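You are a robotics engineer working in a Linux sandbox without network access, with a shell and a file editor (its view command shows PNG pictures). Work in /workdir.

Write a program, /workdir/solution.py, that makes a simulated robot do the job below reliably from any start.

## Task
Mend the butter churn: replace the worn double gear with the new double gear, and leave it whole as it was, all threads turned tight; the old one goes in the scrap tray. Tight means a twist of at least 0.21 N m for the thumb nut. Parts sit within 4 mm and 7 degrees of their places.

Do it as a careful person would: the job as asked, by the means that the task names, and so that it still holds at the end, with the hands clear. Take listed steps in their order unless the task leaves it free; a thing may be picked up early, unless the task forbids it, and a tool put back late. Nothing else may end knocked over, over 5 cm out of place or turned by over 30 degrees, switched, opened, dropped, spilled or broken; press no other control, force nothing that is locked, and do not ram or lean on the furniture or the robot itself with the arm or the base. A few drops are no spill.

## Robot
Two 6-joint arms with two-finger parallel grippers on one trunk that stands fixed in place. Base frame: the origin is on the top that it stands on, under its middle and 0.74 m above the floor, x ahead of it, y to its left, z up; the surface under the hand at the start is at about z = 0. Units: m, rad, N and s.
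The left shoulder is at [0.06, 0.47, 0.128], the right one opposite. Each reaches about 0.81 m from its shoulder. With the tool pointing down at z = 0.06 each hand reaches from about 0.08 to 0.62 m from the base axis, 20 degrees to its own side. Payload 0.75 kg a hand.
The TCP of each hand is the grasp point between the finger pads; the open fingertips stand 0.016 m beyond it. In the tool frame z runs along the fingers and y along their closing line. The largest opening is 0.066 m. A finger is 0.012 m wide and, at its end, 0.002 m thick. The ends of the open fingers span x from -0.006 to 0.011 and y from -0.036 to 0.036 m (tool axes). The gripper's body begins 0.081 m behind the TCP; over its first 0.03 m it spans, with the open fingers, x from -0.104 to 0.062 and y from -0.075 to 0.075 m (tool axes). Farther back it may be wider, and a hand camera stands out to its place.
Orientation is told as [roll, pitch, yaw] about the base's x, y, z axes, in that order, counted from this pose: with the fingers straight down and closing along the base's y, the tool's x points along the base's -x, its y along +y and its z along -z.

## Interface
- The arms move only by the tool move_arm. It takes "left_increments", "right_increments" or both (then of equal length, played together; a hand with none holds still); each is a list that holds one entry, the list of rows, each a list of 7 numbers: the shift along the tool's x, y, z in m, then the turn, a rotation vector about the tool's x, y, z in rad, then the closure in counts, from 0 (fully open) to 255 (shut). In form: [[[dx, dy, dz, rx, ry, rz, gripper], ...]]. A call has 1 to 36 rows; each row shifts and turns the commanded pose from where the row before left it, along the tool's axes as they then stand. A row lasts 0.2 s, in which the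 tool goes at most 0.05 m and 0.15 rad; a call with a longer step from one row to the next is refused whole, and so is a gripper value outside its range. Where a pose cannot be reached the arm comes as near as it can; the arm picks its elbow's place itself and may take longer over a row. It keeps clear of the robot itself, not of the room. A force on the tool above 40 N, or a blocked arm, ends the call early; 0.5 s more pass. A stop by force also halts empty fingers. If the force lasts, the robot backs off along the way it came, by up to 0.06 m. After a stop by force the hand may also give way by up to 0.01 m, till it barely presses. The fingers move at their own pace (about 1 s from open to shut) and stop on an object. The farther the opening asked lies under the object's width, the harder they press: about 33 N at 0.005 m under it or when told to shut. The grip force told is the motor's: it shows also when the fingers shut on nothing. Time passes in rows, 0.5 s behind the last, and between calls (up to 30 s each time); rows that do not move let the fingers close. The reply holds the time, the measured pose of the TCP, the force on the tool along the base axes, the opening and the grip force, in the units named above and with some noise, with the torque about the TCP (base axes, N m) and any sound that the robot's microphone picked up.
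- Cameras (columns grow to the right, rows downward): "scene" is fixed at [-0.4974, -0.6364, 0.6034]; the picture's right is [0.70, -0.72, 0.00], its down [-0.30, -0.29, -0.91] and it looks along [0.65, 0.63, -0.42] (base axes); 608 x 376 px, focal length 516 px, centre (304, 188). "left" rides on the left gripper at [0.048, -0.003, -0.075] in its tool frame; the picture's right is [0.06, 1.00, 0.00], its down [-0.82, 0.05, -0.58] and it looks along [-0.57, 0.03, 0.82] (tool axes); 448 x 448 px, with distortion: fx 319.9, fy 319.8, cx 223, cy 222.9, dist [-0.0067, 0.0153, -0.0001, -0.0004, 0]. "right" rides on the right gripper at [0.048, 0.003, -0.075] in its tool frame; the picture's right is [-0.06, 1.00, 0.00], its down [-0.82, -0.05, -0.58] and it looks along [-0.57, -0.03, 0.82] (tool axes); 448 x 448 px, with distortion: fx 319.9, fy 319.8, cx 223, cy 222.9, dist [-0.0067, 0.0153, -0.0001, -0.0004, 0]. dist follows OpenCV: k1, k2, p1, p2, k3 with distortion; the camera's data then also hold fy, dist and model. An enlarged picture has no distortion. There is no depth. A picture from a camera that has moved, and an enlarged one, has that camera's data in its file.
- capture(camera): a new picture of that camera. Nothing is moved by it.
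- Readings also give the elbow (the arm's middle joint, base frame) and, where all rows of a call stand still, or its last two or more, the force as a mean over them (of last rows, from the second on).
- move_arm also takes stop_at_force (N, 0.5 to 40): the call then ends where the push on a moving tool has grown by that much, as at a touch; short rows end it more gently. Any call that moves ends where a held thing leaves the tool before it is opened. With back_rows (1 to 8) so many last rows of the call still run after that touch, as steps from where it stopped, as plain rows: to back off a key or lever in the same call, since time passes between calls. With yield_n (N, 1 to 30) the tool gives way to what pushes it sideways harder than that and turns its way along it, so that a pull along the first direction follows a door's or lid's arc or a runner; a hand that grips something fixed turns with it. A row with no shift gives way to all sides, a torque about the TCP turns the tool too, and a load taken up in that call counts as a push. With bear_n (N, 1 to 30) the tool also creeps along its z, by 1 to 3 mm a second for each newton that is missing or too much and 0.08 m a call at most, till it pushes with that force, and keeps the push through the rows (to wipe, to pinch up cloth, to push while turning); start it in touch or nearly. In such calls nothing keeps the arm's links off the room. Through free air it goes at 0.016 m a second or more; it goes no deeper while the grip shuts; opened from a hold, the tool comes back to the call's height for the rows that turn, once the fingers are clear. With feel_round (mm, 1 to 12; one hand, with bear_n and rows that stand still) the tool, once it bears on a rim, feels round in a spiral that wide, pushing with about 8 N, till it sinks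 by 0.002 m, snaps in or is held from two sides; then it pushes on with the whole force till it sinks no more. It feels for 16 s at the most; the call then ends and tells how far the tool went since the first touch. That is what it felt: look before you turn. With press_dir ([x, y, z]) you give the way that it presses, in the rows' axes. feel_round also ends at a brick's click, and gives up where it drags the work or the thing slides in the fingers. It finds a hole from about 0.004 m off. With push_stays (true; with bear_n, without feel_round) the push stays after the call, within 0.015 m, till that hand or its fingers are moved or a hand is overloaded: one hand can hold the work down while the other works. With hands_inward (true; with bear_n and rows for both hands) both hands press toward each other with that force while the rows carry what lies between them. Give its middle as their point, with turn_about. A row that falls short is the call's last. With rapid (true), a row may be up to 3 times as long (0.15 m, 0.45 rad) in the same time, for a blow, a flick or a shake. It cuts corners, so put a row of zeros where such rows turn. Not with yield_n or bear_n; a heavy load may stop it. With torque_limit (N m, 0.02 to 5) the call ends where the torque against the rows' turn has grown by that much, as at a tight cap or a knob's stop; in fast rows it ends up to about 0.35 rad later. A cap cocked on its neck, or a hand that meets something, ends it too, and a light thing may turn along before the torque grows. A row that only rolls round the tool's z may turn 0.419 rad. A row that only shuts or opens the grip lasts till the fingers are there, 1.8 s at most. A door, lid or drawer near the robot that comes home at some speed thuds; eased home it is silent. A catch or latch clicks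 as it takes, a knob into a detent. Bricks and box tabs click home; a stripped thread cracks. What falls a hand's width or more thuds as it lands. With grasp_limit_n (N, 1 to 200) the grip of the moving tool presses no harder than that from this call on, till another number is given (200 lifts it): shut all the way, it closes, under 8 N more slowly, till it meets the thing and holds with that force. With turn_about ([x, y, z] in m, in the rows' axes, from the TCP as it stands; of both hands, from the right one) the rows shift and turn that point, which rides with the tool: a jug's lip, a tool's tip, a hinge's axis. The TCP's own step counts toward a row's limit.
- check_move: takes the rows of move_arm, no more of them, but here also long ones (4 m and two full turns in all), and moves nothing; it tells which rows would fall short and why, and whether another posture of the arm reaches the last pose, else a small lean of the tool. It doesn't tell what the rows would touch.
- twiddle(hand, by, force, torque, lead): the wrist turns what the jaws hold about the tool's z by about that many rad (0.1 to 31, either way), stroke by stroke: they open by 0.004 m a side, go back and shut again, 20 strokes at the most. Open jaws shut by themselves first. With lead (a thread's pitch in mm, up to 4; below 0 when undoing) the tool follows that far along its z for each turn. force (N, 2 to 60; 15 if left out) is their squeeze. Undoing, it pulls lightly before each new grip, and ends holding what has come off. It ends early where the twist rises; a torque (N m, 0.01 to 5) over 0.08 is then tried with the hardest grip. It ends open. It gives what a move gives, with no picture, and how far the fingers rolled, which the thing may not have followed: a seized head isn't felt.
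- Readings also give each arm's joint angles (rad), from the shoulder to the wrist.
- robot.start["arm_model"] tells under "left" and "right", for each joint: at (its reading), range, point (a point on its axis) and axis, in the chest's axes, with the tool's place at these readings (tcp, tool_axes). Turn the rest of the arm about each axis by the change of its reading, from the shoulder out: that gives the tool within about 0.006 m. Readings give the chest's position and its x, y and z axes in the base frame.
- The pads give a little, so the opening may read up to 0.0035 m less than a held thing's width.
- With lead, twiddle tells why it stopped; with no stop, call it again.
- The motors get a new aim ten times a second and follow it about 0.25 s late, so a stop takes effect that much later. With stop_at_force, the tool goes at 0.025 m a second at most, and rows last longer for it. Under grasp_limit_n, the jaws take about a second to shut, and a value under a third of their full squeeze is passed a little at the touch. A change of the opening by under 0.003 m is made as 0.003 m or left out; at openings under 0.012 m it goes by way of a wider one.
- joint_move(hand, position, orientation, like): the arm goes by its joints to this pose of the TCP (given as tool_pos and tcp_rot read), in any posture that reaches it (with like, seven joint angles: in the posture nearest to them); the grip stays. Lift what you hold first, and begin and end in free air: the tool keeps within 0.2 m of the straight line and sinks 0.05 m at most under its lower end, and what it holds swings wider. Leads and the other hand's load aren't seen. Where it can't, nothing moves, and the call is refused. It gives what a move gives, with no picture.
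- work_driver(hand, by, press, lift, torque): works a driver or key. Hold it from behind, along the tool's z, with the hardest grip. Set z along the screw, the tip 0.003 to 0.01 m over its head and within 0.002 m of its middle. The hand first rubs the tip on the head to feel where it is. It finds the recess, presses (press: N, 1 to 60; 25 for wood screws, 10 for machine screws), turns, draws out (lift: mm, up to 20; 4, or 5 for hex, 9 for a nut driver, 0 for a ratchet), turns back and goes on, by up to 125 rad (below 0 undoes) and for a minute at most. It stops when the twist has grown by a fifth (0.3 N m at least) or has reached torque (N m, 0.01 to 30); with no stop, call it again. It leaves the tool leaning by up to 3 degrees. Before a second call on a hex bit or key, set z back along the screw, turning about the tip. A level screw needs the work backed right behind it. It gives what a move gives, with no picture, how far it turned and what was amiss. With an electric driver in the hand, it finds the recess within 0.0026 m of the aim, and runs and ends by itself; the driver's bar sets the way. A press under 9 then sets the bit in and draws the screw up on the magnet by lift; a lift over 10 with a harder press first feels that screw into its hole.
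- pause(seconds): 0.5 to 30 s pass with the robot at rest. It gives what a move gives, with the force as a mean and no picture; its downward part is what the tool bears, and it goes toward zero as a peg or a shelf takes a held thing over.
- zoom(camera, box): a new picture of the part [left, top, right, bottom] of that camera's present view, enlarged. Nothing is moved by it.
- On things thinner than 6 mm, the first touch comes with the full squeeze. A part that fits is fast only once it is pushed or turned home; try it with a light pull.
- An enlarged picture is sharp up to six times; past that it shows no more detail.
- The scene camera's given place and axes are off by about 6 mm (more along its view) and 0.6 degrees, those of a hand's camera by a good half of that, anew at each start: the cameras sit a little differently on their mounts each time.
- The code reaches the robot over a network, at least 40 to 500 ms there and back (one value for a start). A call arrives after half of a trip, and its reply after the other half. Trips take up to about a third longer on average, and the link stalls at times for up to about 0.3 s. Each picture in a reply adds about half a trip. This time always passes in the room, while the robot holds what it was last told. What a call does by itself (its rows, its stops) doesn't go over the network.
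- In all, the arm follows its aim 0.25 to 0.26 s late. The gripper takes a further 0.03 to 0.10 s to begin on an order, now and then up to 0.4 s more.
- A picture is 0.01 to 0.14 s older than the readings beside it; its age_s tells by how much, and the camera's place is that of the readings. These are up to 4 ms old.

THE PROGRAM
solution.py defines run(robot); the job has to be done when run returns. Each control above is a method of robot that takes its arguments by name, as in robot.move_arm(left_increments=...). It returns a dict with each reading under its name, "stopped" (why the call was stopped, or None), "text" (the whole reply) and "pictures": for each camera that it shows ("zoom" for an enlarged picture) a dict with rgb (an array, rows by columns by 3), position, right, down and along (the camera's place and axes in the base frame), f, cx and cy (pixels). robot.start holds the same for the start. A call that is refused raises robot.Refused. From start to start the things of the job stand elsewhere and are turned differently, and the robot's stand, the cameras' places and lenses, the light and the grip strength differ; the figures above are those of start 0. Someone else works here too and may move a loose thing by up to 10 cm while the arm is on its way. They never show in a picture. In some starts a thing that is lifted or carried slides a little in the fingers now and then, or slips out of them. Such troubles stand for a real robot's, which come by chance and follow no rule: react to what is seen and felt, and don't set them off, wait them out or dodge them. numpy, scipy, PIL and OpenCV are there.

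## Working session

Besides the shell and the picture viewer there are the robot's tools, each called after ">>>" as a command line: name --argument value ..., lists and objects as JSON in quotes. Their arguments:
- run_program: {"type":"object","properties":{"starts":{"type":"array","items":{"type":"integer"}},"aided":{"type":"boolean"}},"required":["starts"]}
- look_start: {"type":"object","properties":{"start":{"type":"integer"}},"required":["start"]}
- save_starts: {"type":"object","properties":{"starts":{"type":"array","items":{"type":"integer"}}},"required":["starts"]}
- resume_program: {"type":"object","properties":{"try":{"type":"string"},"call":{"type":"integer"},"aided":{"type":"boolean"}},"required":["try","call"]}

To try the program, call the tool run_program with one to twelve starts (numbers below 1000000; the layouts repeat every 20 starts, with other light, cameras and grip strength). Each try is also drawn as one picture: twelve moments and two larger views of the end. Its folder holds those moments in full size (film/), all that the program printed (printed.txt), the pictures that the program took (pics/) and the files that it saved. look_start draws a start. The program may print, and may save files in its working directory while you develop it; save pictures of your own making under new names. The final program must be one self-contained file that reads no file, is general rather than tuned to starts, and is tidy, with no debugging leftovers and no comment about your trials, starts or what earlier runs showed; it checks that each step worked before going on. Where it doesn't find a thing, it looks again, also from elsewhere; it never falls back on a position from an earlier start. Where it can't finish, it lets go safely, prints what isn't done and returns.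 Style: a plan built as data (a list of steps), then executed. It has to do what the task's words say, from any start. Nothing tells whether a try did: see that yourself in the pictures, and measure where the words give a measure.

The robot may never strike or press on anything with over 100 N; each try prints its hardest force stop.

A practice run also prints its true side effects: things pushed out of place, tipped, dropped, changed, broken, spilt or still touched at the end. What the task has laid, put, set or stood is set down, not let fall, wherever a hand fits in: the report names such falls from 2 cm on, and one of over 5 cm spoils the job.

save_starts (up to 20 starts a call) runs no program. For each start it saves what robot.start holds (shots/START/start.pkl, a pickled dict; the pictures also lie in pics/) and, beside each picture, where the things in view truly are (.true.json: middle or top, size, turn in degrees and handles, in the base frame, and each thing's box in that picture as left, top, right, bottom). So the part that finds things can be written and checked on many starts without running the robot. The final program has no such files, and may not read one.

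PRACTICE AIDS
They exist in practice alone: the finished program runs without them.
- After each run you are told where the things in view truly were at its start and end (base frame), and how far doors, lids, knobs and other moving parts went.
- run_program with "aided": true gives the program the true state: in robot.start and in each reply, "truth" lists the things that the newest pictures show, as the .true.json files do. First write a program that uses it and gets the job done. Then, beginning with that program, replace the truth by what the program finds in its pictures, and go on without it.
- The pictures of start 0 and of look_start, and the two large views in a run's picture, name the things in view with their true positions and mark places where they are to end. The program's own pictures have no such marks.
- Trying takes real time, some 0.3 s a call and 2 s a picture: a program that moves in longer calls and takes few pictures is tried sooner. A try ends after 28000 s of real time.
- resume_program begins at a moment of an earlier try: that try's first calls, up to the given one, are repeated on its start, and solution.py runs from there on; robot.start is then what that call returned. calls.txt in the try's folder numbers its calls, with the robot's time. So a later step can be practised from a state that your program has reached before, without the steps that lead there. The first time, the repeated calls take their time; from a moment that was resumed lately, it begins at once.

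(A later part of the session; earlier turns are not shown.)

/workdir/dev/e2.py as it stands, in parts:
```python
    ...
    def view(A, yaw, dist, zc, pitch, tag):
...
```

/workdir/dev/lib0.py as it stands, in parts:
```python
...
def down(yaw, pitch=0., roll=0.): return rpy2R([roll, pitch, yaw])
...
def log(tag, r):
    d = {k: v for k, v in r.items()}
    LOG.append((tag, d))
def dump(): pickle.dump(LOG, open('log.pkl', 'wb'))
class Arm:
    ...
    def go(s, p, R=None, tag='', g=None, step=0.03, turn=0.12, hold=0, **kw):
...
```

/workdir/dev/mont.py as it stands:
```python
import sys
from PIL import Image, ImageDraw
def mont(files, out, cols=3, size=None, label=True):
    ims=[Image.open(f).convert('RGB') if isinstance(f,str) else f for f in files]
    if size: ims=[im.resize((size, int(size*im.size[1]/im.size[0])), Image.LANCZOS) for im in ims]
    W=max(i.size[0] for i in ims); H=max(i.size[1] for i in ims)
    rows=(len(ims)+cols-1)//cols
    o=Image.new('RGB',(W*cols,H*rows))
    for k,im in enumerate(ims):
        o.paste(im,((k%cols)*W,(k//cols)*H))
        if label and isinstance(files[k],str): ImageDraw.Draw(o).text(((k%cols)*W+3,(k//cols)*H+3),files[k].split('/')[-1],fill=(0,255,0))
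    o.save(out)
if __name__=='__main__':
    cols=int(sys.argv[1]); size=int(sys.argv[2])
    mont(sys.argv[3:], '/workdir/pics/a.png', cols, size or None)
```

View /workdir/pics/a.png

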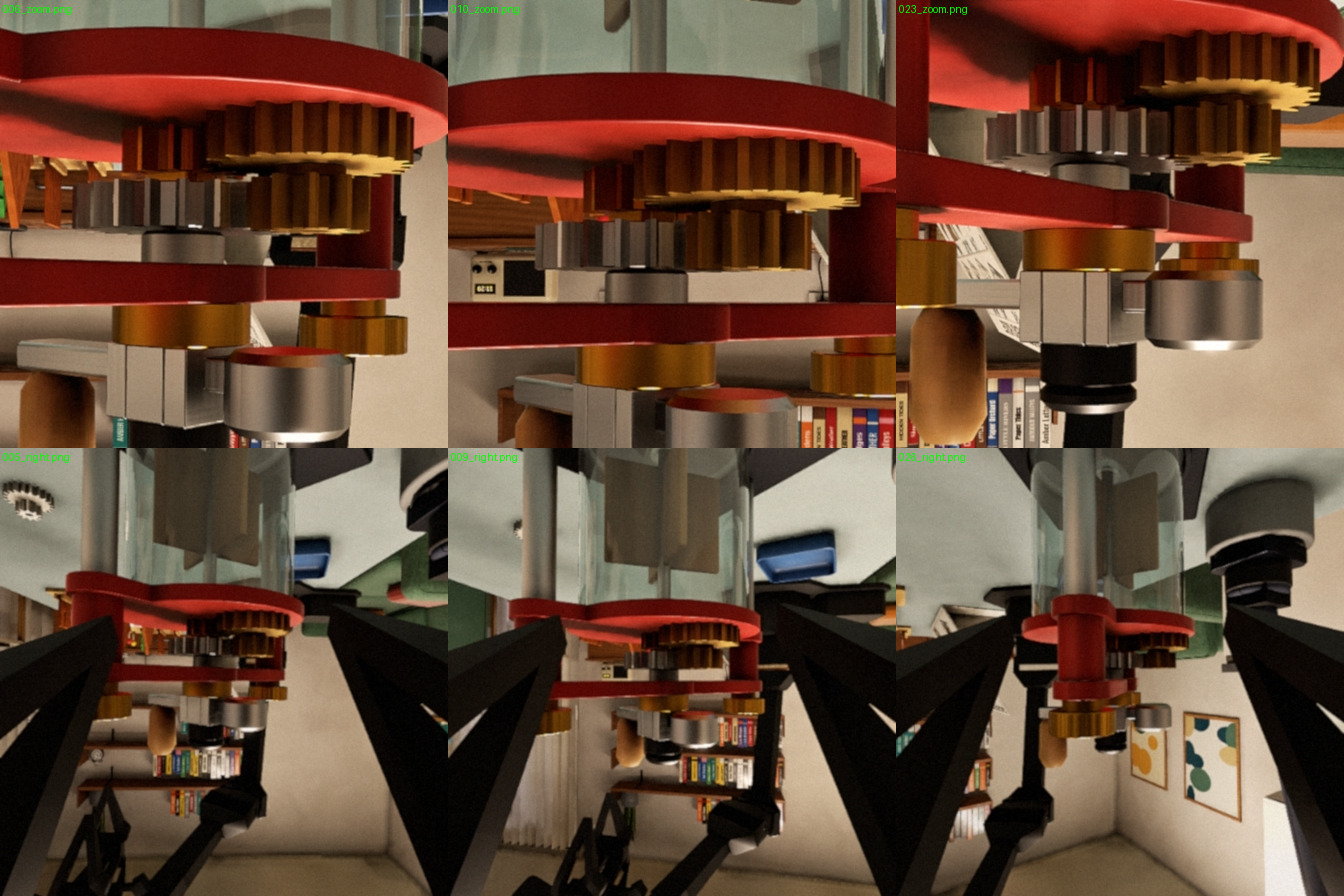

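```bash
cd /workdir/dev; cat > vis.py <<'EOF'
import numpy as np, cv2
from scipy.spatial import ConvexHull
from scipy.spatial.transform import Rotation
from scipy import ndimage

def pose(p=(0, 0, 0), R=None):
    T = np.eye(4); T[:3, 3] = p
    if R is not None: T[:3, :3] = R
    return T
def spin(v): return Rotation.from_rotvec(np.asarray(v, float)).as_matrix()
def rotvec(R): return Rotation.from_matrix(R).as_rotvec()
def rz(a): return spin([0, 0, a])
def inv(T): return pose(-T[:3, :3].T @ T[:3, 3], T[:3, :3].T)
def apply(T, P): return np.asarray(P) @ T[:3, :3].T + T[:3, 3]

class Solid:
    def __init__(self, corners, drawn=True):
        self.corners = np.asarray(corners, float)
        hull = ConvexHull(self.corners)
        self.planes = np.unique(hull.equations.round(7), axis=0)
        self.middle = (self.corners.max(0) + self.corners.min(0)) / 2
        self.radius = np.linalg.norm(self.corners - self.middle, axis=1).max()
        self.edges = []
        for i, (tri, near) in enumerate(zip(hull.simplices, hull.neighbors)):
            for k, j in enumerate(near):
                n1, n2 = hull.equations[i, :3], hull.equations[j, :3]
                if drawn and j > i and n1 @ n2 < 0.9999:
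                    self.edges.append((*self.corners[np.delete(tri, k)], n1, n2))
    def holds(self, P):
        return (P @ self.planes[:, :3].T + self.planes[:, 3]).max(1) < 0
    def blocks(self, eye, P):
        """Which of the sight lines from eye to the points P run through this solid."""
        D = P - eye
        m = self.middle - eye
        t = np.clip(D @ m / (D * D).sum(1), 0, 1)
        near = np.flatnonzero(((D * t[:, None] - m) ** 2).sum(1) < self.radius ** 2)
        hit = np.zeros(len(P), bool)
        if len(near):
            rate = D[near] @ self.planes[:, :3].T
            rate[np.abs(rate) < 1e-12] = 1e-12
            t = -(self.planes[:, :3] @ eye + self.planes[:, 3]) / rate
            enter = np.where(rate < 0, t, 0).max(1)
            leave = np.where(rate > 0, t, 1).min(1)
            hit[near] = np.minimum(leave, 1) > np.maximum(enter, 0)
        return hit

def turned(x, y, rings, n=32, phase=0., **kw):
    a = phase + np.arange(n) * 2 * np.pi / n
    return Solid(np.vstack([np.c_[x + r * np.cos(a), y + r * np.sin(a), np.full(n, z)] for r, z in rings]) * 1e-3, **kw)
def disc(x, y, r, z0, z1, n=32, **kw): return turned(x, y, [(r, z0), (r, z1)], n, **kw)
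def prism(outline, z0, z1, **kw):
    return Solid(np.array([(x, y, z) for x, y in outline for z in (z0, z1)]) * 1e-3, **kw)
def block(x0, x1, y0, y1, z0, z1, **kw): return prism([(x0, y0), (x1, y0), (x1, y1), (x0, y1)], z0, z1, **kw)

class Shape:
    def __init__(self, solids, rings=(), pitch=0.0005):
        self.solids = solids
        rows = []
        for k, s in enumerate(solids):
            for a, b, n1, n2 in s.edges:
                length = np.linalg.norm(b - a)
                n = max(1, int(round(length / pitch)))
                P = a + (b - a) * ((np.arange(n) + .5) / n)[:, None]
                rows.append(np.c_[P, np.tile(np.r_[(b - a) / length, n1, n2, length / n, k], (n, 1))])
        E = np.vstack(rows)
        buried = np.zeros(len(E), bool)
        for k, s in enumerate(solids):
            for n, m in ((E[:, 6:9], E[:, 9:12]), (E[:, 9:12], E[:, 6:9])):
                pass
        sides = []
        for n, m in ((E[:, 6:9], E[:, 9:12]), (E[:, 9:12], E[:, 6:9])):
            inward = n * (n * m).sum(1)[:, None] - m
            inward /= np.linalg.norm(inward, axis=1)[:, None]
            sides.append((inward, n))
        def inside(Q):
            hit = np.zeros(len(E), bool)
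            for k, s in enumerate(solids):
                near = np.flatnonzero((np.linalg.norm(Q - s.middle, axis=1) < s.radius) & (E[:, 13] != k))
                hit[near] |= s.holds(Q[near])
            return hit
        e = 1e-4
        covered = [inside(E[:, :3] + e * i + e * n) for i, n in sides]
        flush = [inside(E[:, :3] - e * i - e * n) & ~inside(E[:, :3] - e * i + e * n) for i, n in sides]
        buried = (covered[0] & covered[1]) | flush[0] | flush[1]
        E = E[~buried]
        for x, y, r, z in rings:
            n = max(12, int(2 * np.pi * r * 1e-3 / pitch))
            a = np.arange(n) * 2 * np.pi / n
            c, s, o = np.cos(a), np.sin(a), np.zeros(n)
            E = np.vstack([E, np.c_[(x + r * c) * 1e-3, (y + r * s) * 1e-3, o + z * 1e-3, -s, c, o, o, o, o + 1, o, o, o - 1e-9, o + 2e-3 * np.pi * r / n, o - 1]])
        self.P, self.T, self.N1, self.N2, self.L, self.K = E[:, :3], E[:, 3:6], E[:, 6:9], E[:, 9:12], E[:, 12], E[:, 13].astype(int)
        self.sharp = (self.N1 * self.N2).sum(1) < 0.8

class View:
    def __init__(self, pic):
        self.rgb = pic['rgb']
        self.h, self.w = self.rgb.shape[:2]
        R = np.array([pic['right'], pic['down'], pic['along']], float).T
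        self.T = pose(pic['position'], Rotation.from_matrix(R).as_matrix())
        self.f = np.array([pic['f'], pic.get('fy', pic['f'])], float)
        self.c = np.array([pic['cx'], pic['cy']], float) - .5
        self.dist = np.array(pic.get('dist', np.zeros(5)), float)
        self.tone = np.sqrt(cv2.GaussianBlur(self.rgb.astype(np.float32), (0, 0), 0.7) + 8)
    def pixels(self, Pc):
        xy = Pc[:, :2] / np.maximum(Pc[:, 2:], 1e-3)
        r2 = np.minimum((xy ** 2).sum(1, keepdims=True), 1.5)
        k1, k2, p1, p2, k3 = self.dist
        x, y = xy[:, :1], xy[:, 1:]
        d = xy * (1 + r2 * (k1 + r2 * (k2 + r2 * k3))) + np.c_[2 * p1 * x * y + p2 * (r2 + 2 * x * x), p1 * (r2 + 2 * y * y) + 2 * p2 * x * y]
        return d * self.f + self.c
    def project(self, P): return self.pixels(apply(inv(self.T), np.atleast_2d(P)))
    def rays(self, uv):
        K = np.array([[self.f[0], 0, self.c[0]], [0, self.f[1], self.c[1]], [0, 0, 1]])
        xy = cv2.undistortPoints(np.asarray(uv, float).reshape(-1, 1, 2), K, self.dist).reshape(-1, 2)
        return np.c_[xy, np.ones(len(xy))] @ self.T[:3, :3].T
    def at_height(self, uv, z):
        D = self.rays(uv)
        return self.T[:3, 3] + D * ((z - self.T[2, 3]) / D[:, 2])[:, None]

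def seen_edges(view, shape, T, others=(), spacing=3.0):
    eye = apply(inv(T), view.T[:3, 3])
    V = eye - shape.P
    f1, f2 = (V * shape.N1).sum(1) > 0, (V * shape.N2).sum(1) > 0
    i = np.flatnonzero((f1 != f2) | (shape.sharp & f1))
    C = inv(view.T) @ T
    Pc = apply(C, shape.P[i])
    uv = view.pixels(Pc)
    span = np.linalg.norm(view.pixels(apply(C, shape.P[i] + shape.T[i] * shape.L[i, None])) - uv, axis=1)
    ok = (Pc[:, 2] > .02) & (uv > 4).all(1) & (uv < [view.w - 5, view.h - 5]).all(1)
    i, span = i[ok], span[ok]
    i = i[np.diff(np.floor(np.r_[0, np.cumsum(span)] / spacing)) > 0]
    V = eye - shape.P[i]
    V /= np.linalg.norm(V, axis=1)[:, None]
    out = shape.N1[i] + shape.N2[i]
    Q = apply(T, shape.P[i] + 3e-4 * V + 1e-4 * out / np.linalg.norm(out, axis=1)[:, None])
    clear = np.ones(len(i), bool)
    for sh, To in [(shape, T), *others]:
        Ti = inv(To)
        e, Ql = apply(Ti, view.T[:3, 3]), apply(Ti, Q)
        for s in sh.solids:
            clear &= ~s.blocks(e, Ql)
    return i[clear]

def edge_lines(view, shape, T, i, pivot):
    P = apply(T, shape.P[i])
    uv = view.project(P)
    t = view.project(apply(T, shape.P[i] + 1e-4 * shape.T[i])) - uv
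    t /= np.linalg.norm(t, axis=1)[:, None] + 1e-12
    n = np.c_[-t[:, 1], t[:, 0]]
    G = np.stack([((view.project(P + 1e-5 * e) - uv) * n).sum(1) * 1e5 for e in np.eye(3)], 1)
    return uv, t, n, np.c_[G, np.cross(P - pivot, G)]

def profiles(view, uv, t, n, reach, step=.5):
    s = np.arange(-reach - 1, reach + 1.01, step)
    v = 0
    for k in (-1, 0, 1):
        Q = (uv + k * t)[:, None] + s[None, :, None] * n[:, None]
        v = v + cv2.remap(view.tone, Q[..., 0].astype(np.float32), Q[..., 1].astype(np.float32), cv2.INTER_CUBIC, borderMode=cv2.BORDER_REPLICATE)
    d = (v[:, 2:] - v[:, :-2]) / (6 * step)
    grey = d.mean(2, keepdims=True)
    g = np.sqrt((grey[..., 0] ** 2 + 4 * ((d - grey) ** 2).mean(2)))
    return s[1:-1], g

def peaks(s, g, floor=.12):
    a, b, c = g[:, :-2], g[:, 1:-1], g[:, 2:]
    top = (b > a) & (b >= c) & (b > floor)
    off = np.where(top, .5 * (a - c) / np.minimum(a - 2 * b + c, -1e-9), 0)
    strength = np.where(top, b ** 2 / (b ** 2 + .35 ** 2), 0)
    order = np.argsort(-np.where(top, b, 0), axis=1)[:, :6]
    return np.take_along_axis(s[1:-1] + off * (s[1] - s[0]), order, 1), np.take_along_axis(strength, order, 1)

def nudge(T, d, pivot):
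    return pose(pivot + d[:3], spin(d[3:])) @ pose(-pivot) @ T

def fit(view, shape, T0, others=(), sigma=(.01, .1), blurs=(6, 3, 1.5, .8), pivot=None, spacing=3.0):
    T = T0.copy()
    local = shape.P.mean(0) if pivot is None else np.asarray(pivot)
    prior = np.diag(np.repeat(1 / np.asarray(sigma, float) ** 2, 3)) if np.ndim(sigma) == 1 else sigma
    for blur in blurs:
        c = apply(T, local)
        i = seen_edges(view, shape, T, others, spacing)
        if len(i) < 12: return T, 0., None
        uv, t, n, J = edge_lines(view, shape, T, i, c)
        at, strength = peaks(*profiles(view, uv, t, n, int(3 * blur + 2)))
        gone = np.r_[c - apply(T0, local), rotvec(T[:3, :3] @ T0[:3, :3].T)]
        d = np.zeros(6)
        for _ in range(12):
            r = at - (J @ d)[:, None]
            w = strength * np.exp(-.5 * (r / blur) ** 2)
            w /= w.sum(1, keepdims=True) + .15
            W = w.sum(1) / (4 * blur ** 2)
            H = (J.T * W) @ J + prior
            d += np.linalg.solve(H, J.T @ (w * r).sum(1) / (4 * blur ** 2) - prior @ (gone + d))
        T = nudge(T, d, c)
    r = at - (J @ d)[:, None]
    best = np.argmax(w, 1)
    info = dict(i=i, r=r[np.arange(len(r)), best], w=w.sum(1), H=H, uv=uv + n * (J @ d)[:, None], n=n, J=J)
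    return T, float(((strength > .15) & (np.abs(r) < 1.)).any(1).mean()), info

def draw(view, items, scale=2, others=()):
    im = cv2.resize(view.rgb, None, fx=scale, fy=scale, interpolation=cv2.INTER_CUBIC)
    for k, (sh, T) in enumerate(items):
        i = seen_edges(view, sh, T, [x for j, x in enumerate(items) if j != k] + list(others), 2.0)
        for u, v in (view.project(apply(T, sh.P[i])) + .5) * scale - .5:
            cv2.circle(im, (int(round(u * 16)), int(round(v * 16))), 10, [(0, 255, 0), (0, 255, 255), (255, 0, 255), (0, 0, 255)][k % 4], -1, cv2.LINE_AA, 4)
    return im
EOF
cat > t1.py <<'EOF'
import pickle,sys
from vis import *
from PIL import Image
from mont import mont
np.set_printoptions(precision=3,suppress=True,linewidth=160)
def churn():
    S=[block(-97,97,-68,68,0,18)]
    S+=[disc(0,0,56,134,142), block(-72,72,-13,13,134,142), disc(72,0,13,134,142), disc(-72,0,13,134,142)]
    S+=[disc(0,0,18,170,178), block(-72,72,-13,13,170,178), disc(72,0,13,170,178), disc(-72,0,13,170,178)]
    for x in (-72,72):
        S+=[disc(x,0,7,18,134),disc(x,0,11,142,170),disc(x,0,10,178,182),disc(x,0,14.7,182,193)]
    S+=[disc(0,0,15,178,187),block(-11,11,-11,11,187,203),turned(0,0,[(11,203),(11,216),(9,218)])]
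    S+=[turned(0,-28,[(10.5,187),(12.5,189),(12.5,202),(10.5,204)]),block(-6,6,-20,49,193,199),turned(0,41,[(6,199),(9,204),(9,224),(5,229)])]
    S+=[disc(0,-32.5,21.5,142,152,drawn=False),disc(0,-32.5,11.5,152,164,drawn=False),disc(0,0,23.5,154,164,drawn=False),disc(0,0,50,22,134,drawn=False)]
    return Shape(S)
if __name__=='__main__':
    sh=churn()
    ims=[]
    for run,c,yaw in (('004_start17',(0.112,-0.23,0),-71),('005_start8',(0.182,-0.007,0),-48)):
        L=pickle.load(open(f'../runs/{run}/log.pkl','rb'))
        for tag,r in L:
            for cam,p in r['pictures'].items():
                if cam!='zoom': continue
                v=View(p); T0=pose(c,rz(np.radians(yaw)))
                T,sc,info=fit(v,sh,T0,blurs=(16,12,8,6,4,3,1.5,.8))
                print(tag,round(sc,2),np.degrees(rotvec(T[:3,:3]@T0[:3,:3].T)),(apply(T,[0,0,.18])-apply(T0,[0,0,.18]))*1e3)
                ims.append(Image.fromarray(draw(v,[(sh,T)],1)))
    mont(ims[:9],'../pics/a.png',3)
EOF
time python3 t1.py
```

```text
z 0.66 [-1.555  1.892 -0.882] [ -3.059 -10.351  -4.511]
z 0.69 [-1.303  1.8   -0.613] [ -3.451 -10.968  -5.237]
z 0.7 [-1.06   1.9   -0.505] [-3.412 -9.415 -3.642]
z 0.68 [-0.543  1.885 -0.921] [-2.536 -7.724 -2.289]
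z 0.72 [-0.508  1.624 -0.7  ] [-0.784 -6.977 -1.047]
az 0.42 [1.487 2.45  3.328] [1.653 1.388 3.464]
bz 0.54 [2.115 2.51  1.41 ] [ 3.436 -2.449  3.346]
cz 0.78 [ 2.021  2.772 -3.053] [ 9.033 -6.065  3.667]
bz 0.55 [2.147 2.364 4.241] [ 4.605 -4.261  3.187]
az 0.27 [-1.926  5.199  3.667] [-4.229 10.109  2.358]
az 0.59 [ 0.182  2.166 -4.208] [11.962  5.389  6.149]
real	0m5.296s
user	0m5.640s
sys	0m0.319s
```

View /workdir/pics/a.png

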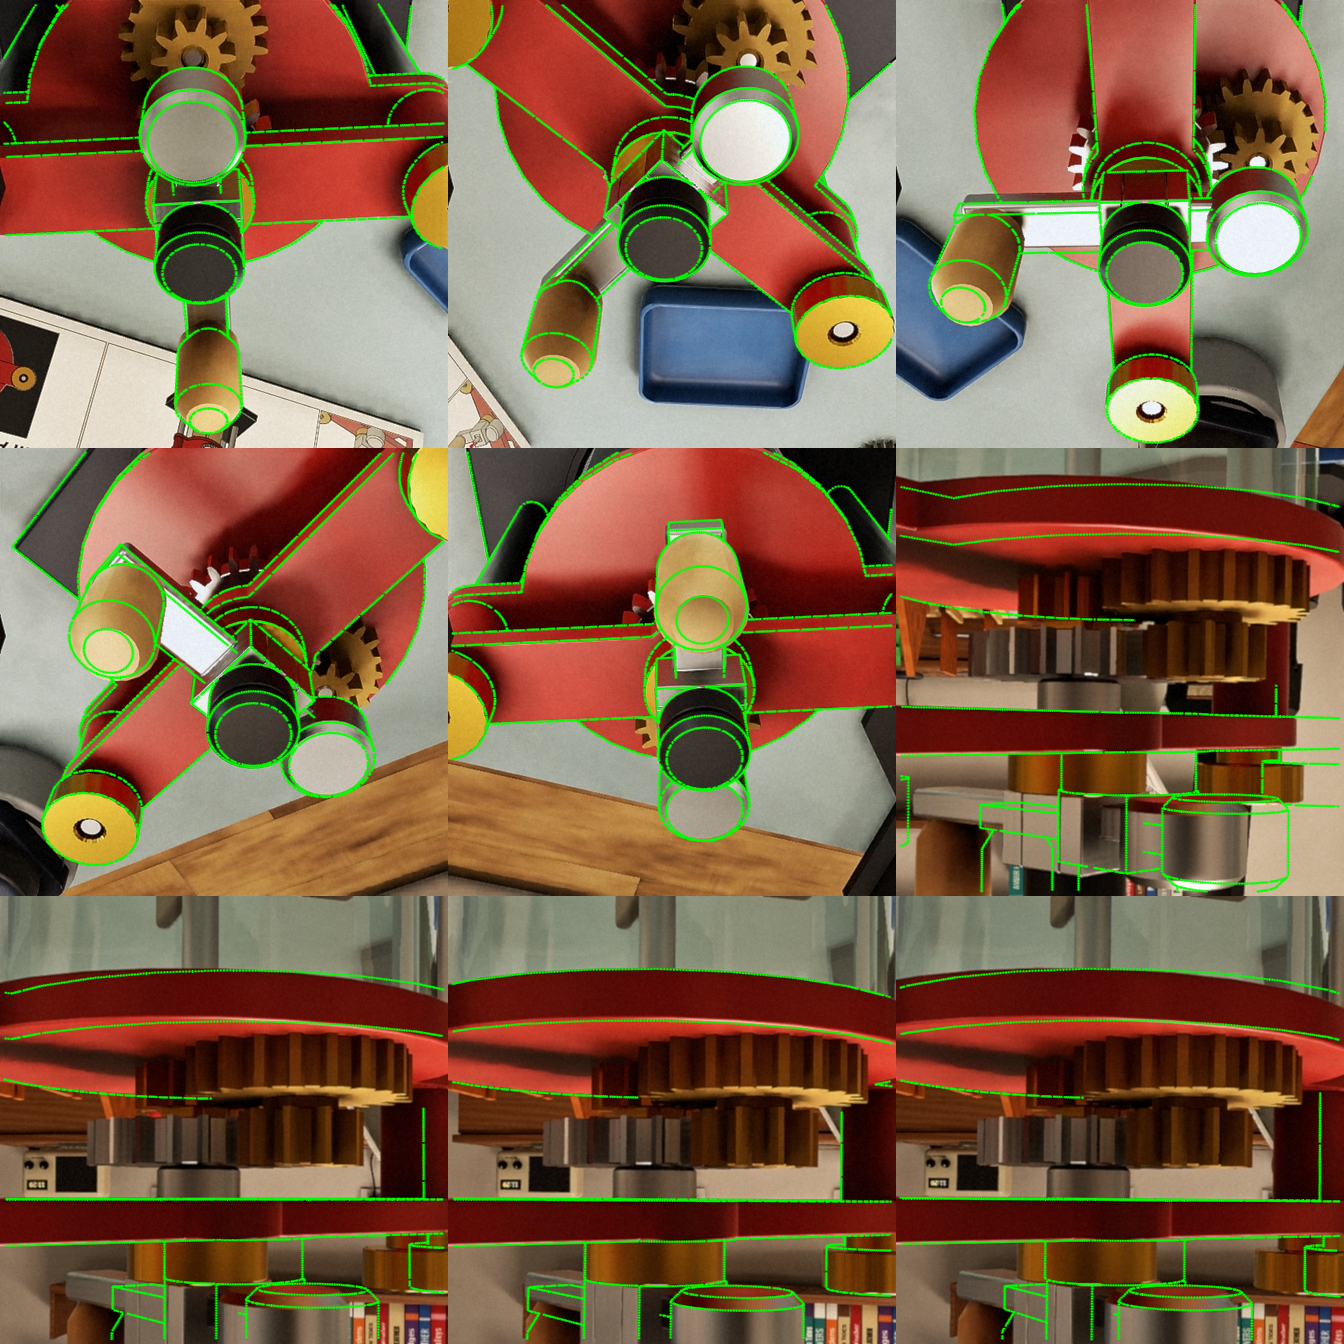

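```bash
cd /workdir/dev; cat > e3.py <<'EOF'
def run(robot):
    A = Arm(robot, 'right'); B = Arm(robot, 'left')
    A.go([0.2, -0.3, 0.36], down(np.radians(45)))
    A.go([0.27, -0.02, 0.33], down(np.radians(90)))
    A.go([0.27, -0.02, 0.15], down(np.radians(90)))
    for g in (0, 90, 140, 180, 255, 0):
        A.go(A.cp, g=g, tag='g%d' % g)
        log('g%d' % g, robot.capture(camera='right'))
        w = A.w
        for sgn in (-1, 1):
            u = 223 + sgn * w / 2 * 3250 - 12
            log('z%d' % g, robot.zoom(camera='right', box=[int(u - 45), 125, int(u + 45), 215]))
    B.go([0.25, 0.4, 0.33], down(np.radians(-90)))
    R = down(np.radians(-82), -np.radians(55))
    B.go(np.array([0.235, 0.25, 0.18]) - R @ np.array([0.048, 0.003, -0.075]), R)
    for yaw in (90, 135, 180):
        A.go([0.27, -0.02, 0.15], down(np.radians(yaw)))
        log('side', robot.zoom(camera='left', box=[104, 104, 344, 344]))
        log('sidez', robot.zoom(camera='left', box=[174, 154, 274, 254]))
    dump()
EOF
cat lib0.py e3.py > ../solution.py
```

```text
(no output)
```

>>> run_program --starts '[16]' --aided true

```text
start 16: the program ran to its end; ended at 35 s after 38 calls; force stops 0; side effects: none; picture: runs/006_start16/film.png
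truly, at the start (base frame, m): churn frame middle [0.064, -0.24, 0.096], turned -73.0 degrees; churn jar middle [0.064, -0.24, 0.078], turned -73.0 degrees; churn paddle middle [0.064, -0.24, 0.094], turned -73.0 degrees; gear plate middle [0.064, -0.24, 0.148], turned -73.0 degrees; new double gear middle [0.221, 0.149, 0.011], turned 24.0 degrees; crank gear middle [0.064, -0.24, 0.183], turned -73.0 degrees; gear bridge middle [0.064, -0.24, 0.16], turned -73.0 degrees; crank collar middle [0.064, -0.24, 0.183], turned -73.0 degrees; churn crank middle [0.068, -0.239, 0.208], turned -73.0 degrees; crank cap middle [0.064, -0.24, 0.211], turned -73.0 degrees; thumb nut middle [0.043, -0.172, 0.186], turned -73.0 degrees; thumb nut middle [0.085, -0.309, 0.186], turned -73.0 degrees; worn double gear middle [0.033, -0.25, 0.153], turned -73.0 degrees; churn scrap top [0.12, 0.11, 0.004], turned -83.0 degrees; window gable middle [0.32, 0.575, 0.073], turned 90.0 degrees; door gable middle [0.38, 0.575, 0.073], turned 90.0 degrees
truly, at the end (base frame, m): churn frame middle [0.064, -0.24, 0.096], turned -73.0 degrees; churn jar middle [0.064, -0.24, 0.078], turned -73.0 degrees; churn paddle middle [0.064, -0.24, 0.094], turned -73.0 degrees; gear plate middle [0.064, -0.24, 0.148], turned -73.0 degrees; new double gear middle [0.221, 0.149, 0.011], turned 24.0 degrees; crank gear middle [0.064, -0.24, 0.183], turned -73.0 degrees; gear bridge middle [0.064, -0.24, 0.16], turned -73.0 degrees; crank collar middle [0.064, -0.24, 0.183], turned -73.0 degrees; churn crank middle [0.068, -0.239, 0.208], turned -73.0 degrees; crank cap middle [0.064, -0.24, 0.211], turned -73.0 degrees; thumb nut middle [0.043, -0.172, 0.186], turned -73.0 degrees; thumb nut middle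 [0.085, -0.309, 0.186], turned -73.0 degrees; worn double gear middle [0.033, -0.25, 0.153], turned -73.0 degrees; churn scrap top [0.12, 0.11, 0.004], turned -83.0 degrees; leaflet middle [0.373, -0.212, 0.133], turned -71.0 degrees; scrap tray middle [0.12, 0.11, 0.011], turned -83.0 degrees
 t 2.1 pos [ 0.201  -0.2992  0.3566] err mm [ 1.   0.8 -3.4] rot deg [-0.7  0.2 -0.6] F [ 0.7 -0.2 -1.2] w 0.066 gf 0.1 stop None
 t 4.8 pos [ 0.2572 -0.0694  0.3337] err mm [-12.8 -49.4   3.7] rot deg [ 0.4 -0.4 -8.5] F [-0.5 -1.6 -0.8] w 0.066 gf 0.0 stop None
 t 6.9 pos [ 0.2575 -0.0714  0.1506] err mm [-12.5 -51.4   0.6] rot deg [-0.8 -0.1 -8.4] F [0.7 2.5 1.1] w 0.066 gf 0.0 stop None
g0 t 7.9 pos [ 0.2576 -0.0713  0.1502] err mm [-12.4 -51.3   0.2] rot deg [-0.7 -0.1 -8.4] F [0.7 1.8 0.2] w 0.066 gf 0.0 stop None
g90 t 10.1 pos [ 0.2578 -0.0716  0.1502] err mm [-12.2 -51.6   0.2] rot deg [-0.8 -0.1 -8.4] F [0.8 2.3 1.6] w 0.043 gf 0.1 stop None
g140 t 12.3 pos [ 0.2579 -0.0718  0.1501] err mm [-12.1 -51.8   0.1] rot deg [-0.8 -0.1 -8.4] F [1.4 1.9 0.9] w 0.03 gf 0.0 stop None
g180 t 14.6 pos [ 0.258  -0.0719  0.1501] err mm [-12.  -51.9   0.1] rot deg [-0.8 -0.2 -8.4] F [0.7 1.5 0.6] w 0.019 gf 0.0 stop None
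g255 t 16.7 pos [ 0.2581 -0.0721  0.1501] err mm [-11.9 -52.1   0.1] rot deg [-0.8 -0.2 -8.4] F [0.9 1.4 1.4] w 0.0 gf 25.9 stop None
g0 t 19.6 pos [ 0.2582 -0.0721  0.1501] err mm [-11.8 -52.1   0.1] rot deg [-0.8 -0.3 -8.3] F [1.2 2.2 0.6] w 0.066 gf 0.2 stop None
 t 24.2 pos [0.253  0.3995 0.3303] err mm [ 3.  -0.5  0.3] rot deg [0.2 0.  0.6] F [ 1.1 -1.5  1.9] w 0.066 gf 0.0 stop None
 t 26.9 pos [0.2444 0.164  0.1771] err mm [-0.   2.5  0.8] rot deg [ 0.3 -1.  -0.4] F [0.5 0.4 1.4] w 0.066 gf 0.0 stop None
 t 27.9 pos [ 0.258  -0.0724  0.1502] err mm [-12.  -52.4   0.2] rot deg [-0.7 -0.4 -8.3] F [0.3 0.5 0. ] w 0.066 gf 0.0 stop None
 t 30.8 pos [ 0.2578 -0.0726  0.1502] err mm [-12.2 -52.6   0.2] rot deg [-0.8 -0.3 -8.7] F [ 0.5 -0.4 -0.2] w 0.066 gf 0.0 stop None
 t 33.7 pos [ 0.2578 -0.0722  0.1505] err mm [-12.2 -52.2   0.5] rot deg [-0.7 -0.2 -8.4] F [-0.6  0.  -0.5] w 0.066 gf 0.1 stop None
```

```bash
cd /workdir/runs/006_start16; python3 -c "
import pickle
L=pickle.load(open('log.pkl','rb'))
print(L[1][1]['stopped']); print([l for l in L[1][1]['text'].split('\n') if not l.startswith(('left_','right_','chest'))])
"; Z=($(ls pics/*zoom.png)); Rr=($(ls pics/*right.png)); python3 /workdir/dev/mont.py 4 336 ${Rr[1]} ${Rr[3]} ${Rr[5]} ${Z[0]} ${Z[1]} ${Z[4]} ${Z[5]} ${Z[8]} ${Z[12]} ${Z[14]} ${Z[16]} ${Z[17]}
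```

```text
None
['clock: 4.8', 'right hand out of reach, approached as far as the arm can: row 9 (row 9: joint 5 at its end (1 is at the shoulder); short by 0.025 m and 0.07 rad)', "right joints allow a turn about the tool's z of: [3.316, -2.618]"]
```

View /workdir/pics/a.png

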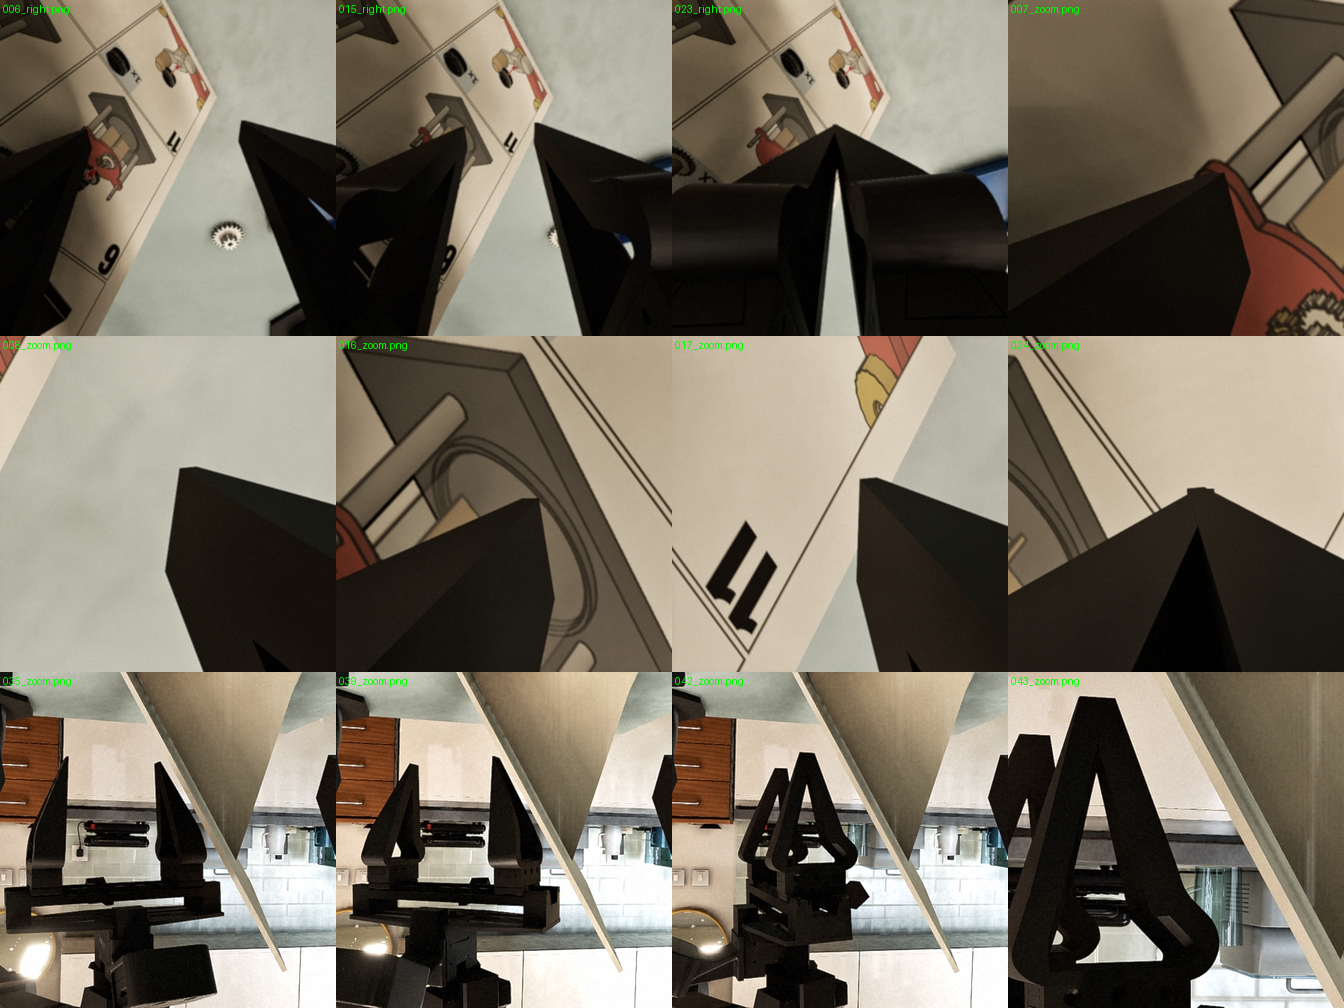

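```bash
cd /workdir/dev; cat > shapefit.py <<'EOF'
from vis import *
from scipy.spatial import cKDTree
def shapefit(build, par, sd, views, poses, rounds=(3,1.5,.8,.8), share=None, psig=(.01,.1), verbose=True):
    """build(par)->dict of shapes ; views: list of (View, fn(shapes, T)->[(shape,T)...]); poses: list of T; share[k]= pose index of the view"""
    names=list(sd); par=dict(par); par0=dict(par); poses=[p.copy() for p in poses]; poses0=[p.copy() for p in poses]
    share=share or list(range(len(views)))
    n=len(names); N=n+6*len(poses)
    for blur in rounds:
        base=build(par); alts=[]
        for k in names:
            q=dict(par); q[k]+=.05; alts.append(build(q))
        # motion of each edge sample per parameter
        mot={}
        for key,sh in base.items():
            M=np.zeros((len(sh.P),3,n))
            for j,al in enumerate(alts):
                a=al[key]
                if len(a.P)==len(sh.P) and np.allclose(a.P,sh.P,atol=1e-9): continue
                feat=lambda s:np.c_[s.P,(s.N1+s.N2)*1e-3,s.K]
                _,m=cKDTree(feat(a)).query(feat(sh))
                d=a.P[m]-sh.P; d-=a.T[m]*(d*a.T[m]).sum(1)[:,None]
                d[np.linalg.norm(d,axis=1)>2e-4]=0
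                M[:,:,j]=d/.05
            mot[id(sh)]=M
        Js,ats,sts=[],[],[]; piv=[None]*len(poses)
        for (v,fn),k in zip(views,share):
            items=fn(base,poses[k])
            if piv[k] is None: piv[k]=apply(items[0][1],items[0][0].P.mean(0))
            for a,(sh,T) in enumerate(items):
                if len(sh.P)==0: continue
                i=seen_edges(v,sh,T,[x for b,x in enumerate(items) if b!=a],3.0)
                if len(i)<3: continue
                uv,t,nn,J=edge_lines(v,sh,T,i,piv[k])
                at,st=peaks(*profiles(v,uv,t,nn,int(3*blur+2)))
                JJ=np.zeros((len(i),N)); JJ[:,n+6*k:n+6*k+6]=J
                JJ[:,:n]=np.einsum('ia,iaj->ij',J[:,:3]@T[:3,:3],mot[id(sh)][i])
                Js.append(JJ); ats.append(at); sts.append(st)
        J=np.vstack(Js); at=np.vstack(ats); st=np.vstack(sts)
        prior=np.r_[[1/sd[k]**2 for k in names],np.tile(np.repeat(1/np.array(psig)**2,3),len(poses))]
        gone=np.r_[[par[k]-par0[k] for k in names],np.zeros(6*len(poses))]
        for k in range(len(poses)):
            gone[n+6*k:n+6*k+6]=np.r_[piv[k]-apply(poses0[k]@inv(poses[k]),piv[k]),rotvec(poses[k][:3,:3]@poses0[k][:3,:3].T)]
        d=np.zeros(N)
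        for _ in range(15):
            r=at-(J@d)[:,None]; w=st*np.exp(-.5*(r/blur)**2); w/=w.sum(1,keepdims=True)+.15
            H=(J.T*w.sum(1))@J/(4*blur**2)+np.diag(prior)
            d+=np.linalg.solve(H,J.T@(w*r).sum(1)/(4*blur**2)-prior*(gone+d))
        for j,k in enumerate(names): par[k]+=d[j]
        for k in range(len(poses)): poses[k]=nudge(poses[k],d[n+6*k:n+6*k+6],piv[k])
        if verbose: print('blur',blur,'inl',round(((st>.15)&(np.abs(r)<1)).any(1).mean(),3),'rms',round(np.sqrt((w*r*r).sum()/w.sum()),3))
    s=np.sqrt(np.diag(np.linalg.inv(H)))
    if verbose: print(', '.join(f'{k}={par[k]:.2f}({s[j]:.2f})' for j,k in enumerate(names)))
    return par,poses
EOF
cat > t2.py <<'EOF'
import pickle
from shapefit import *
from PIL import Image
from mont import mont
np.set_printoptions(precision=3,suppress=True,linewidth=160)
def toolT(r,side): return pose(r[side+'_tool_pos'],Rotation.from_euler('xyz',r[side+'_tcp_rot']).as_matrix()@np.diag([-1.,1,-1]))
par=dict(zt=16,xf=-3,xn=7,yi=-1,yo=1.,xf1=-10,xn1=14,yi1=0,yo1=8,xf2=-24,xn2=28,yi2=1,yo2=21)
def build(p):
    out={}
    for s in (-1,1):
        lv=[(p['zt'],p['xf'],p['xn'],p['yi'],p['yo']),(-5,p['xf1'],p['xn1'],p['yi1'],p['yo1']),(-42,p['xf2'],p['xn2'],p['yi2'],p['yo2'])]
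        c=[np.array([(x,s*y,z) for x in (a,b) for y in (i,o)])*1e-3 for z,a,b,i,o in lv]
        sh=Shape([Solid(np.vstack(c[:2])),Solid(np.vstack(c[1:]))])
        sh.sharp[:]=False
        keep=(np.abs(sh.P[:,2]+.005)>1e-5)&(sh.P[:,2]>-.0419)
        for k in ('P','T','N1','N2','L','K','sharp'): setattr(sh,k,getattr(sh,k)[keep])
        out[s]=sh
    return out
L=pickle.load(open('../runs/006_start16/log.pkl','rb'))
views=[]; last=None
for tag,r in L:
    if 'right_tool_pos' in r: last=r
    if not r['pictures'] or tag.startswith('side') or tag[1:]=='255': continue
    p=list(r['pictures'].values())[0]
    v=View(p); v.T=inv(toolT(last,'right'))@v.T; w=last['right_gripper_width']
    views.append((v,lambda S,T,w=w:[(S[s],T@pose([0,s*w/2,0])) for s in (-1,1)]))
print(views[0][0].T, views[4][0].T)
sd={k:3 for k in par}
par,poses=shapefit(build,par,sd,[x for x in views if x[0].f[0]<400],[np.eye(4)],rounds=(10,8,6,4,3,2,1),share=[0]*5,psig=(.002,.005))
par,poses=shapefit(build,par,sd,views,poses,rounds=(6,4,3,2,1,1),share=[0]*len(views),psig=(.002,.005))
print(poses[0])
S=build(par)
mont([Image.fromarray(draw(v,fn(S,poses[0]),1)) for v,fn in [views[i] for i in (0,1,2,6,7,8)]],'../pics/a.png',3)
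EOF
time python3 t2.py
```

```text
[[-0.061 -0.817 -0.573  0.049]
 [ 0.998 -0.05  -0.034  0.003]
 [-0.    -0.574  0.819 -0.073]
 [ 0.     0.     0.     1.   ]] [[-0.061 -0.816 -0.575  0.049]
 [ 0.998 -0.05  -0.034  0.003]
 [-0.001 -0.576  0.818 -0.073]
 [ 0.     0.     0.     1.   ]]
blur 10 inl 0.283 rms 6.801
blur 8 inl 0.36 rms 5.58
blur 6 inl 0.519 rms 3.864
blur 4 inl 0.8 rms 2.138
blur 3 inl 0.897 rms 1.383
blur 2 inl 0.928 rms 0.817
blur 1 inl 0.951 rms 0.442
zt=18.65(1.55), xf=-1.75(1.11), xn=8.08(1.09), yi=0.05(0.14), yo=1.39(0.50), xf1=-10.40(1.23), xn1=12.92(1.15), yi1=2.52(0.22), yo1=11.88(0.86), xf2=-24.13(1.23), xn2=20.77(1.26), yi2=6.37(0.21), yo2=28.02(1.25)
blur 6 inl 0.563 rms 3.363
blur 4 inl 0.695 rms 1.99
blur 3 inl 0.711 rms 1.433
blur 2 inl 0.729 rms 1.064
blur 1 inl 0.763 rms 0.748
blur 1 inl 0.76 rms 0.749
zt=18.54(1.45), xf=-1.84(1.06), xn=8.29(1.06), yi=-0.09(0.02), yo=1.48(0.09), xf1=-9.87(1.19), xn1=13.06(1.11), yi1=2.36(0.20), yo1=11.68(0.71), xf2=-24.02(1.22), xn2=19.33(1.25), yi2=6.40(0.21), yo2=30.56(1.64)
[[ 1.    -0.004  0.001 -0.003]
 [ 0.004  1.    -0.001 -0.001]
 [-0.001  0.001  1.     0.002]
 [ 0.     0.     0.     1.   ]]
real	0m3.985s
user	0m3.348s
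sys	0m0.247s
```

View /workdir/pics/a.png

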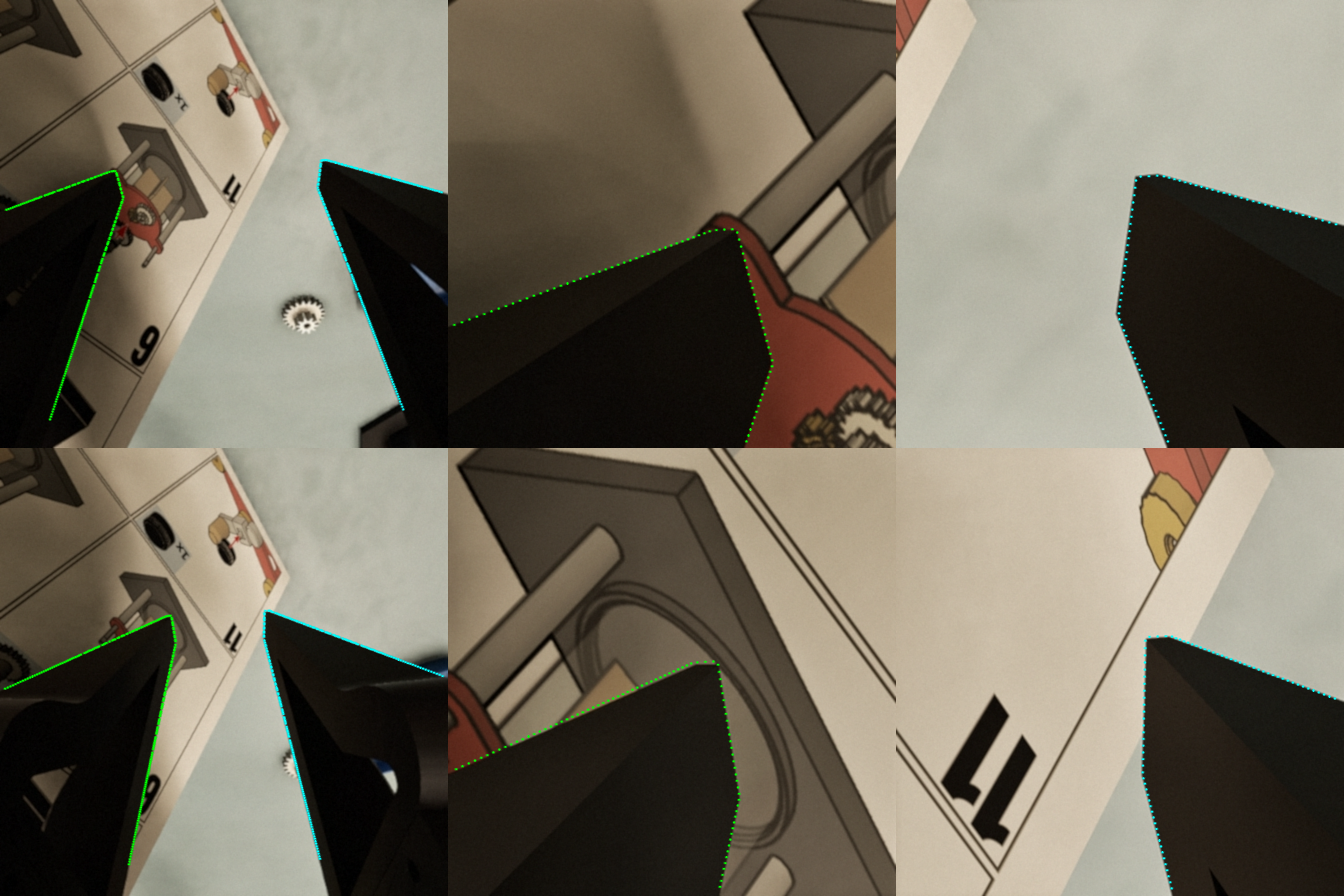

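```bash
cd /workdir/dev; cat > t3.py <<'EOF'
import pickle
from shapefit import *
np.set_printoptions(precision=2,suppress=True,linewidth=160)
def toolT(r,side): return pose(r[side+'_tool_pos'],Rotation.from_euler('xyz',r[side+'_tcp_rot']).as_matrix()@np.diag([-1.,1,-1]))
def fingers(w):
    S=[]
    lv=[(16,-5.05,5.05,-.1,1.5),(-7.5,-13.1,9.85,2.36,11.7),(-44.5,-27.2,16.1,6.4,30.5)]
    for s in (-1,1):
        c=[np.array([(x,s*(y+w*500),z) for x in (a,b) for y in (i,o)])*1e-3 for z,a,b,i,o in lv]
        S+=[Solid(np.vstack(c[:2])),Solid(np.vstack(c[1:]))]
    sh=Shape(S); sh.sharp[:]=False
    keep=(np.abs(sh.P[:,2]+.0075)>1e-5)&(sh.P[:,2]>-.0444)
    for k in ('P','T','N1','N2','L','K','sharp'): setattr(sh,k,getattr(sh,k)[keep])
    return sh
if __name__=='__main__':
  out=[]
  for side in ('right','left'):
    for i in range(20):
        r=pickle.load(open(f'../shots/{i}/start.pkl','rb'))
        v=View(r['pictures'][side]); v.T=inv(toolT(r,side))@v.T
        sh=fingers(r[side+'_gripper_width'])
        best=max((fit(v,sh,pose([x,y,0]),sigma=(.004,.008),blurs=(6,4,2,1,.8),pivot=[0,0,.016]) for x in (-.005,0,.005) for y in (-.003,.003)),key=lambda a:a[1])
        T,sc,info=best
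        d=np.r_[(apply(T,[0,0,.016])-[0,0,.016])*1e3,np.degrees(rotvec(T[:3,:3]))]
        print(side,i,round(sc,2),d,v.T[:3,3]*1e3,v.f,v.c) if side=='right' else 0
        out.append(d)
    o=np.array(out[-20:]); print(side,'mean',o.mean(0),'sd',o.std(0))
  print(np.sqrt(np.diag(np.linalg.inv(info['H'])))*[1e3,1e3,1e3,57,57,57])
EOF
time python3 t3.py
```

```text
right 0 0.98 [ 4.11  1.11  4.06 -0.4   0.17 -0.2 ] [ 48.76   2.58 -73.68] [319.9 319.8] [222.5 222.4]
right 1 0.98 [-0.66 -2.12  5.25 -0.13  0.48 -0.09] [ 47.62   1.98 -73.58] [319.9 319.8] [222.5 222.4]
right 2 0.99 [ 0.99  4.96  1.39 -0.3   0.41 -0.43] [ 47.31   3.59 -73.53] [319.9 319.8] [222.5 222.4]
right 3 0.99 [ 2.53 -1.19 -1.   -0.41  0.33 -0.27] [ 47.56   3.48 -73.9 ] [319.9 319.8] [222.5 222.4]
right 4 1.0 [ 4.78 -1.36  0.07 -0.08  0.12 -0.38] [ 48.01   2.14 -73.93] [319.9 319.8] [222.5 222.4]
right 5 0.94 [ 2.94  3.17 -3.22  0.31  0.27  1.54] [ 47.92   3.4  -73.99] [319.9 319.8] [222.5 222.4]
right 6 1.0 [ 2.89 -0.99  2.8   0.09  0.1  -0.58] [ 46.94   3.44 -73.35] [319.9 319.8] [222.5 222.4]
right 7 1.0 [ 2.23  1.88 -3.1  -0.28  0.17 -0.22] [ 47.07   2.36 -73.89] [319.9 319.8] [222.5 222.4]
right 8 0.99 [ 4.24 -0.65 -1.59 -0.31  0.22  0.22] [ 48.9    2.51 -73.6 ] [319.9 319.8] [222.5 222.4]
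right 9 0.98 [ 1.34 -1.07 -0.51 -0.09 -0.14 -0.3 ] [ 47.62   2.43 -73.99] [319.9 319.8] [222.5 222.4]
right 10 1.0 [ 2.78 -2.56 -1.08 -0.5   0.74 -0.04] [ 47.29   2.73 -73.84] [319.9 319.8] [222.5 222.4]
right 11 0.99 [ 1.37 -1.15  0.46  0.26  0.28 -0.63] [ 47.55   3.23 -73.62] [319.9 319.8] [222.5 222.4]
right 12 1.0 [ 6.23  0.27 -1.09 -0.46  0.06 -0.33] [ 48.06   3.6  -73.8 ] [319.9 319.8] [222.5 222.4]
right 13 0.99 [ 4.49  3.37 -4.31 -0.44  0.38 -0.45] [ 48.42   2.43 -73.68] [319.9 319.8] [222.5 222.4]
right 14 0.98 [ 6.94  4.51 -9.38  0.02  0.49 -0.11] [ 47.72   3.88 -73.7 ] [319.9 319.8] [222.5 222.4]
right 15 0.98 [ 2.61  0.22 -5.05 -0.12  0.45 -0.59] [ 48.02   3.78 -73.59] [319.9 319.8] [222.5 222.4]
right 16 0.99 [-0.36 -2.62  4.28 -0.25  0.03  0.1 ] [ 48.36   1.83 -73.28] [319.9 319.8] [222.5 222.4]
right 17 1.0 [ 5.73  1.96  2.93 -0.28  0.52  0.2 ] [ 48.56   3.04 -73.4 ] [319.9 319.8] [222.5 222.4]
right 18 1.0 [ 0.4  -1.29 -0.29 -0.39  0.    0.03] [ 48.71   3.08 -73.89] [319.9 319.8] [222.5 222.4]
right 19 0.98 [ 4.77  4.2   0.98 -0.5   0.49 -0.16] [ 48.33   2.   -73.42] [319.9 319.8] [222.5 222.4]
right mean [ 3.02  0.53 -0.42 -0.21  0.28 -0.13] sd [2.08 2.39 3.44 0.24 0.21 0.45]
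left mean [ 2.46 -0.   -0.96  0.17  0.32  0.15] sd [2.81 1.83 3.55 0.19 0.14 0.25]
[0.13 0.08 0.21 0.15 0.18 0.13]
real	0m7.704s
user	0m7.165s
sys	0m0.122s
```

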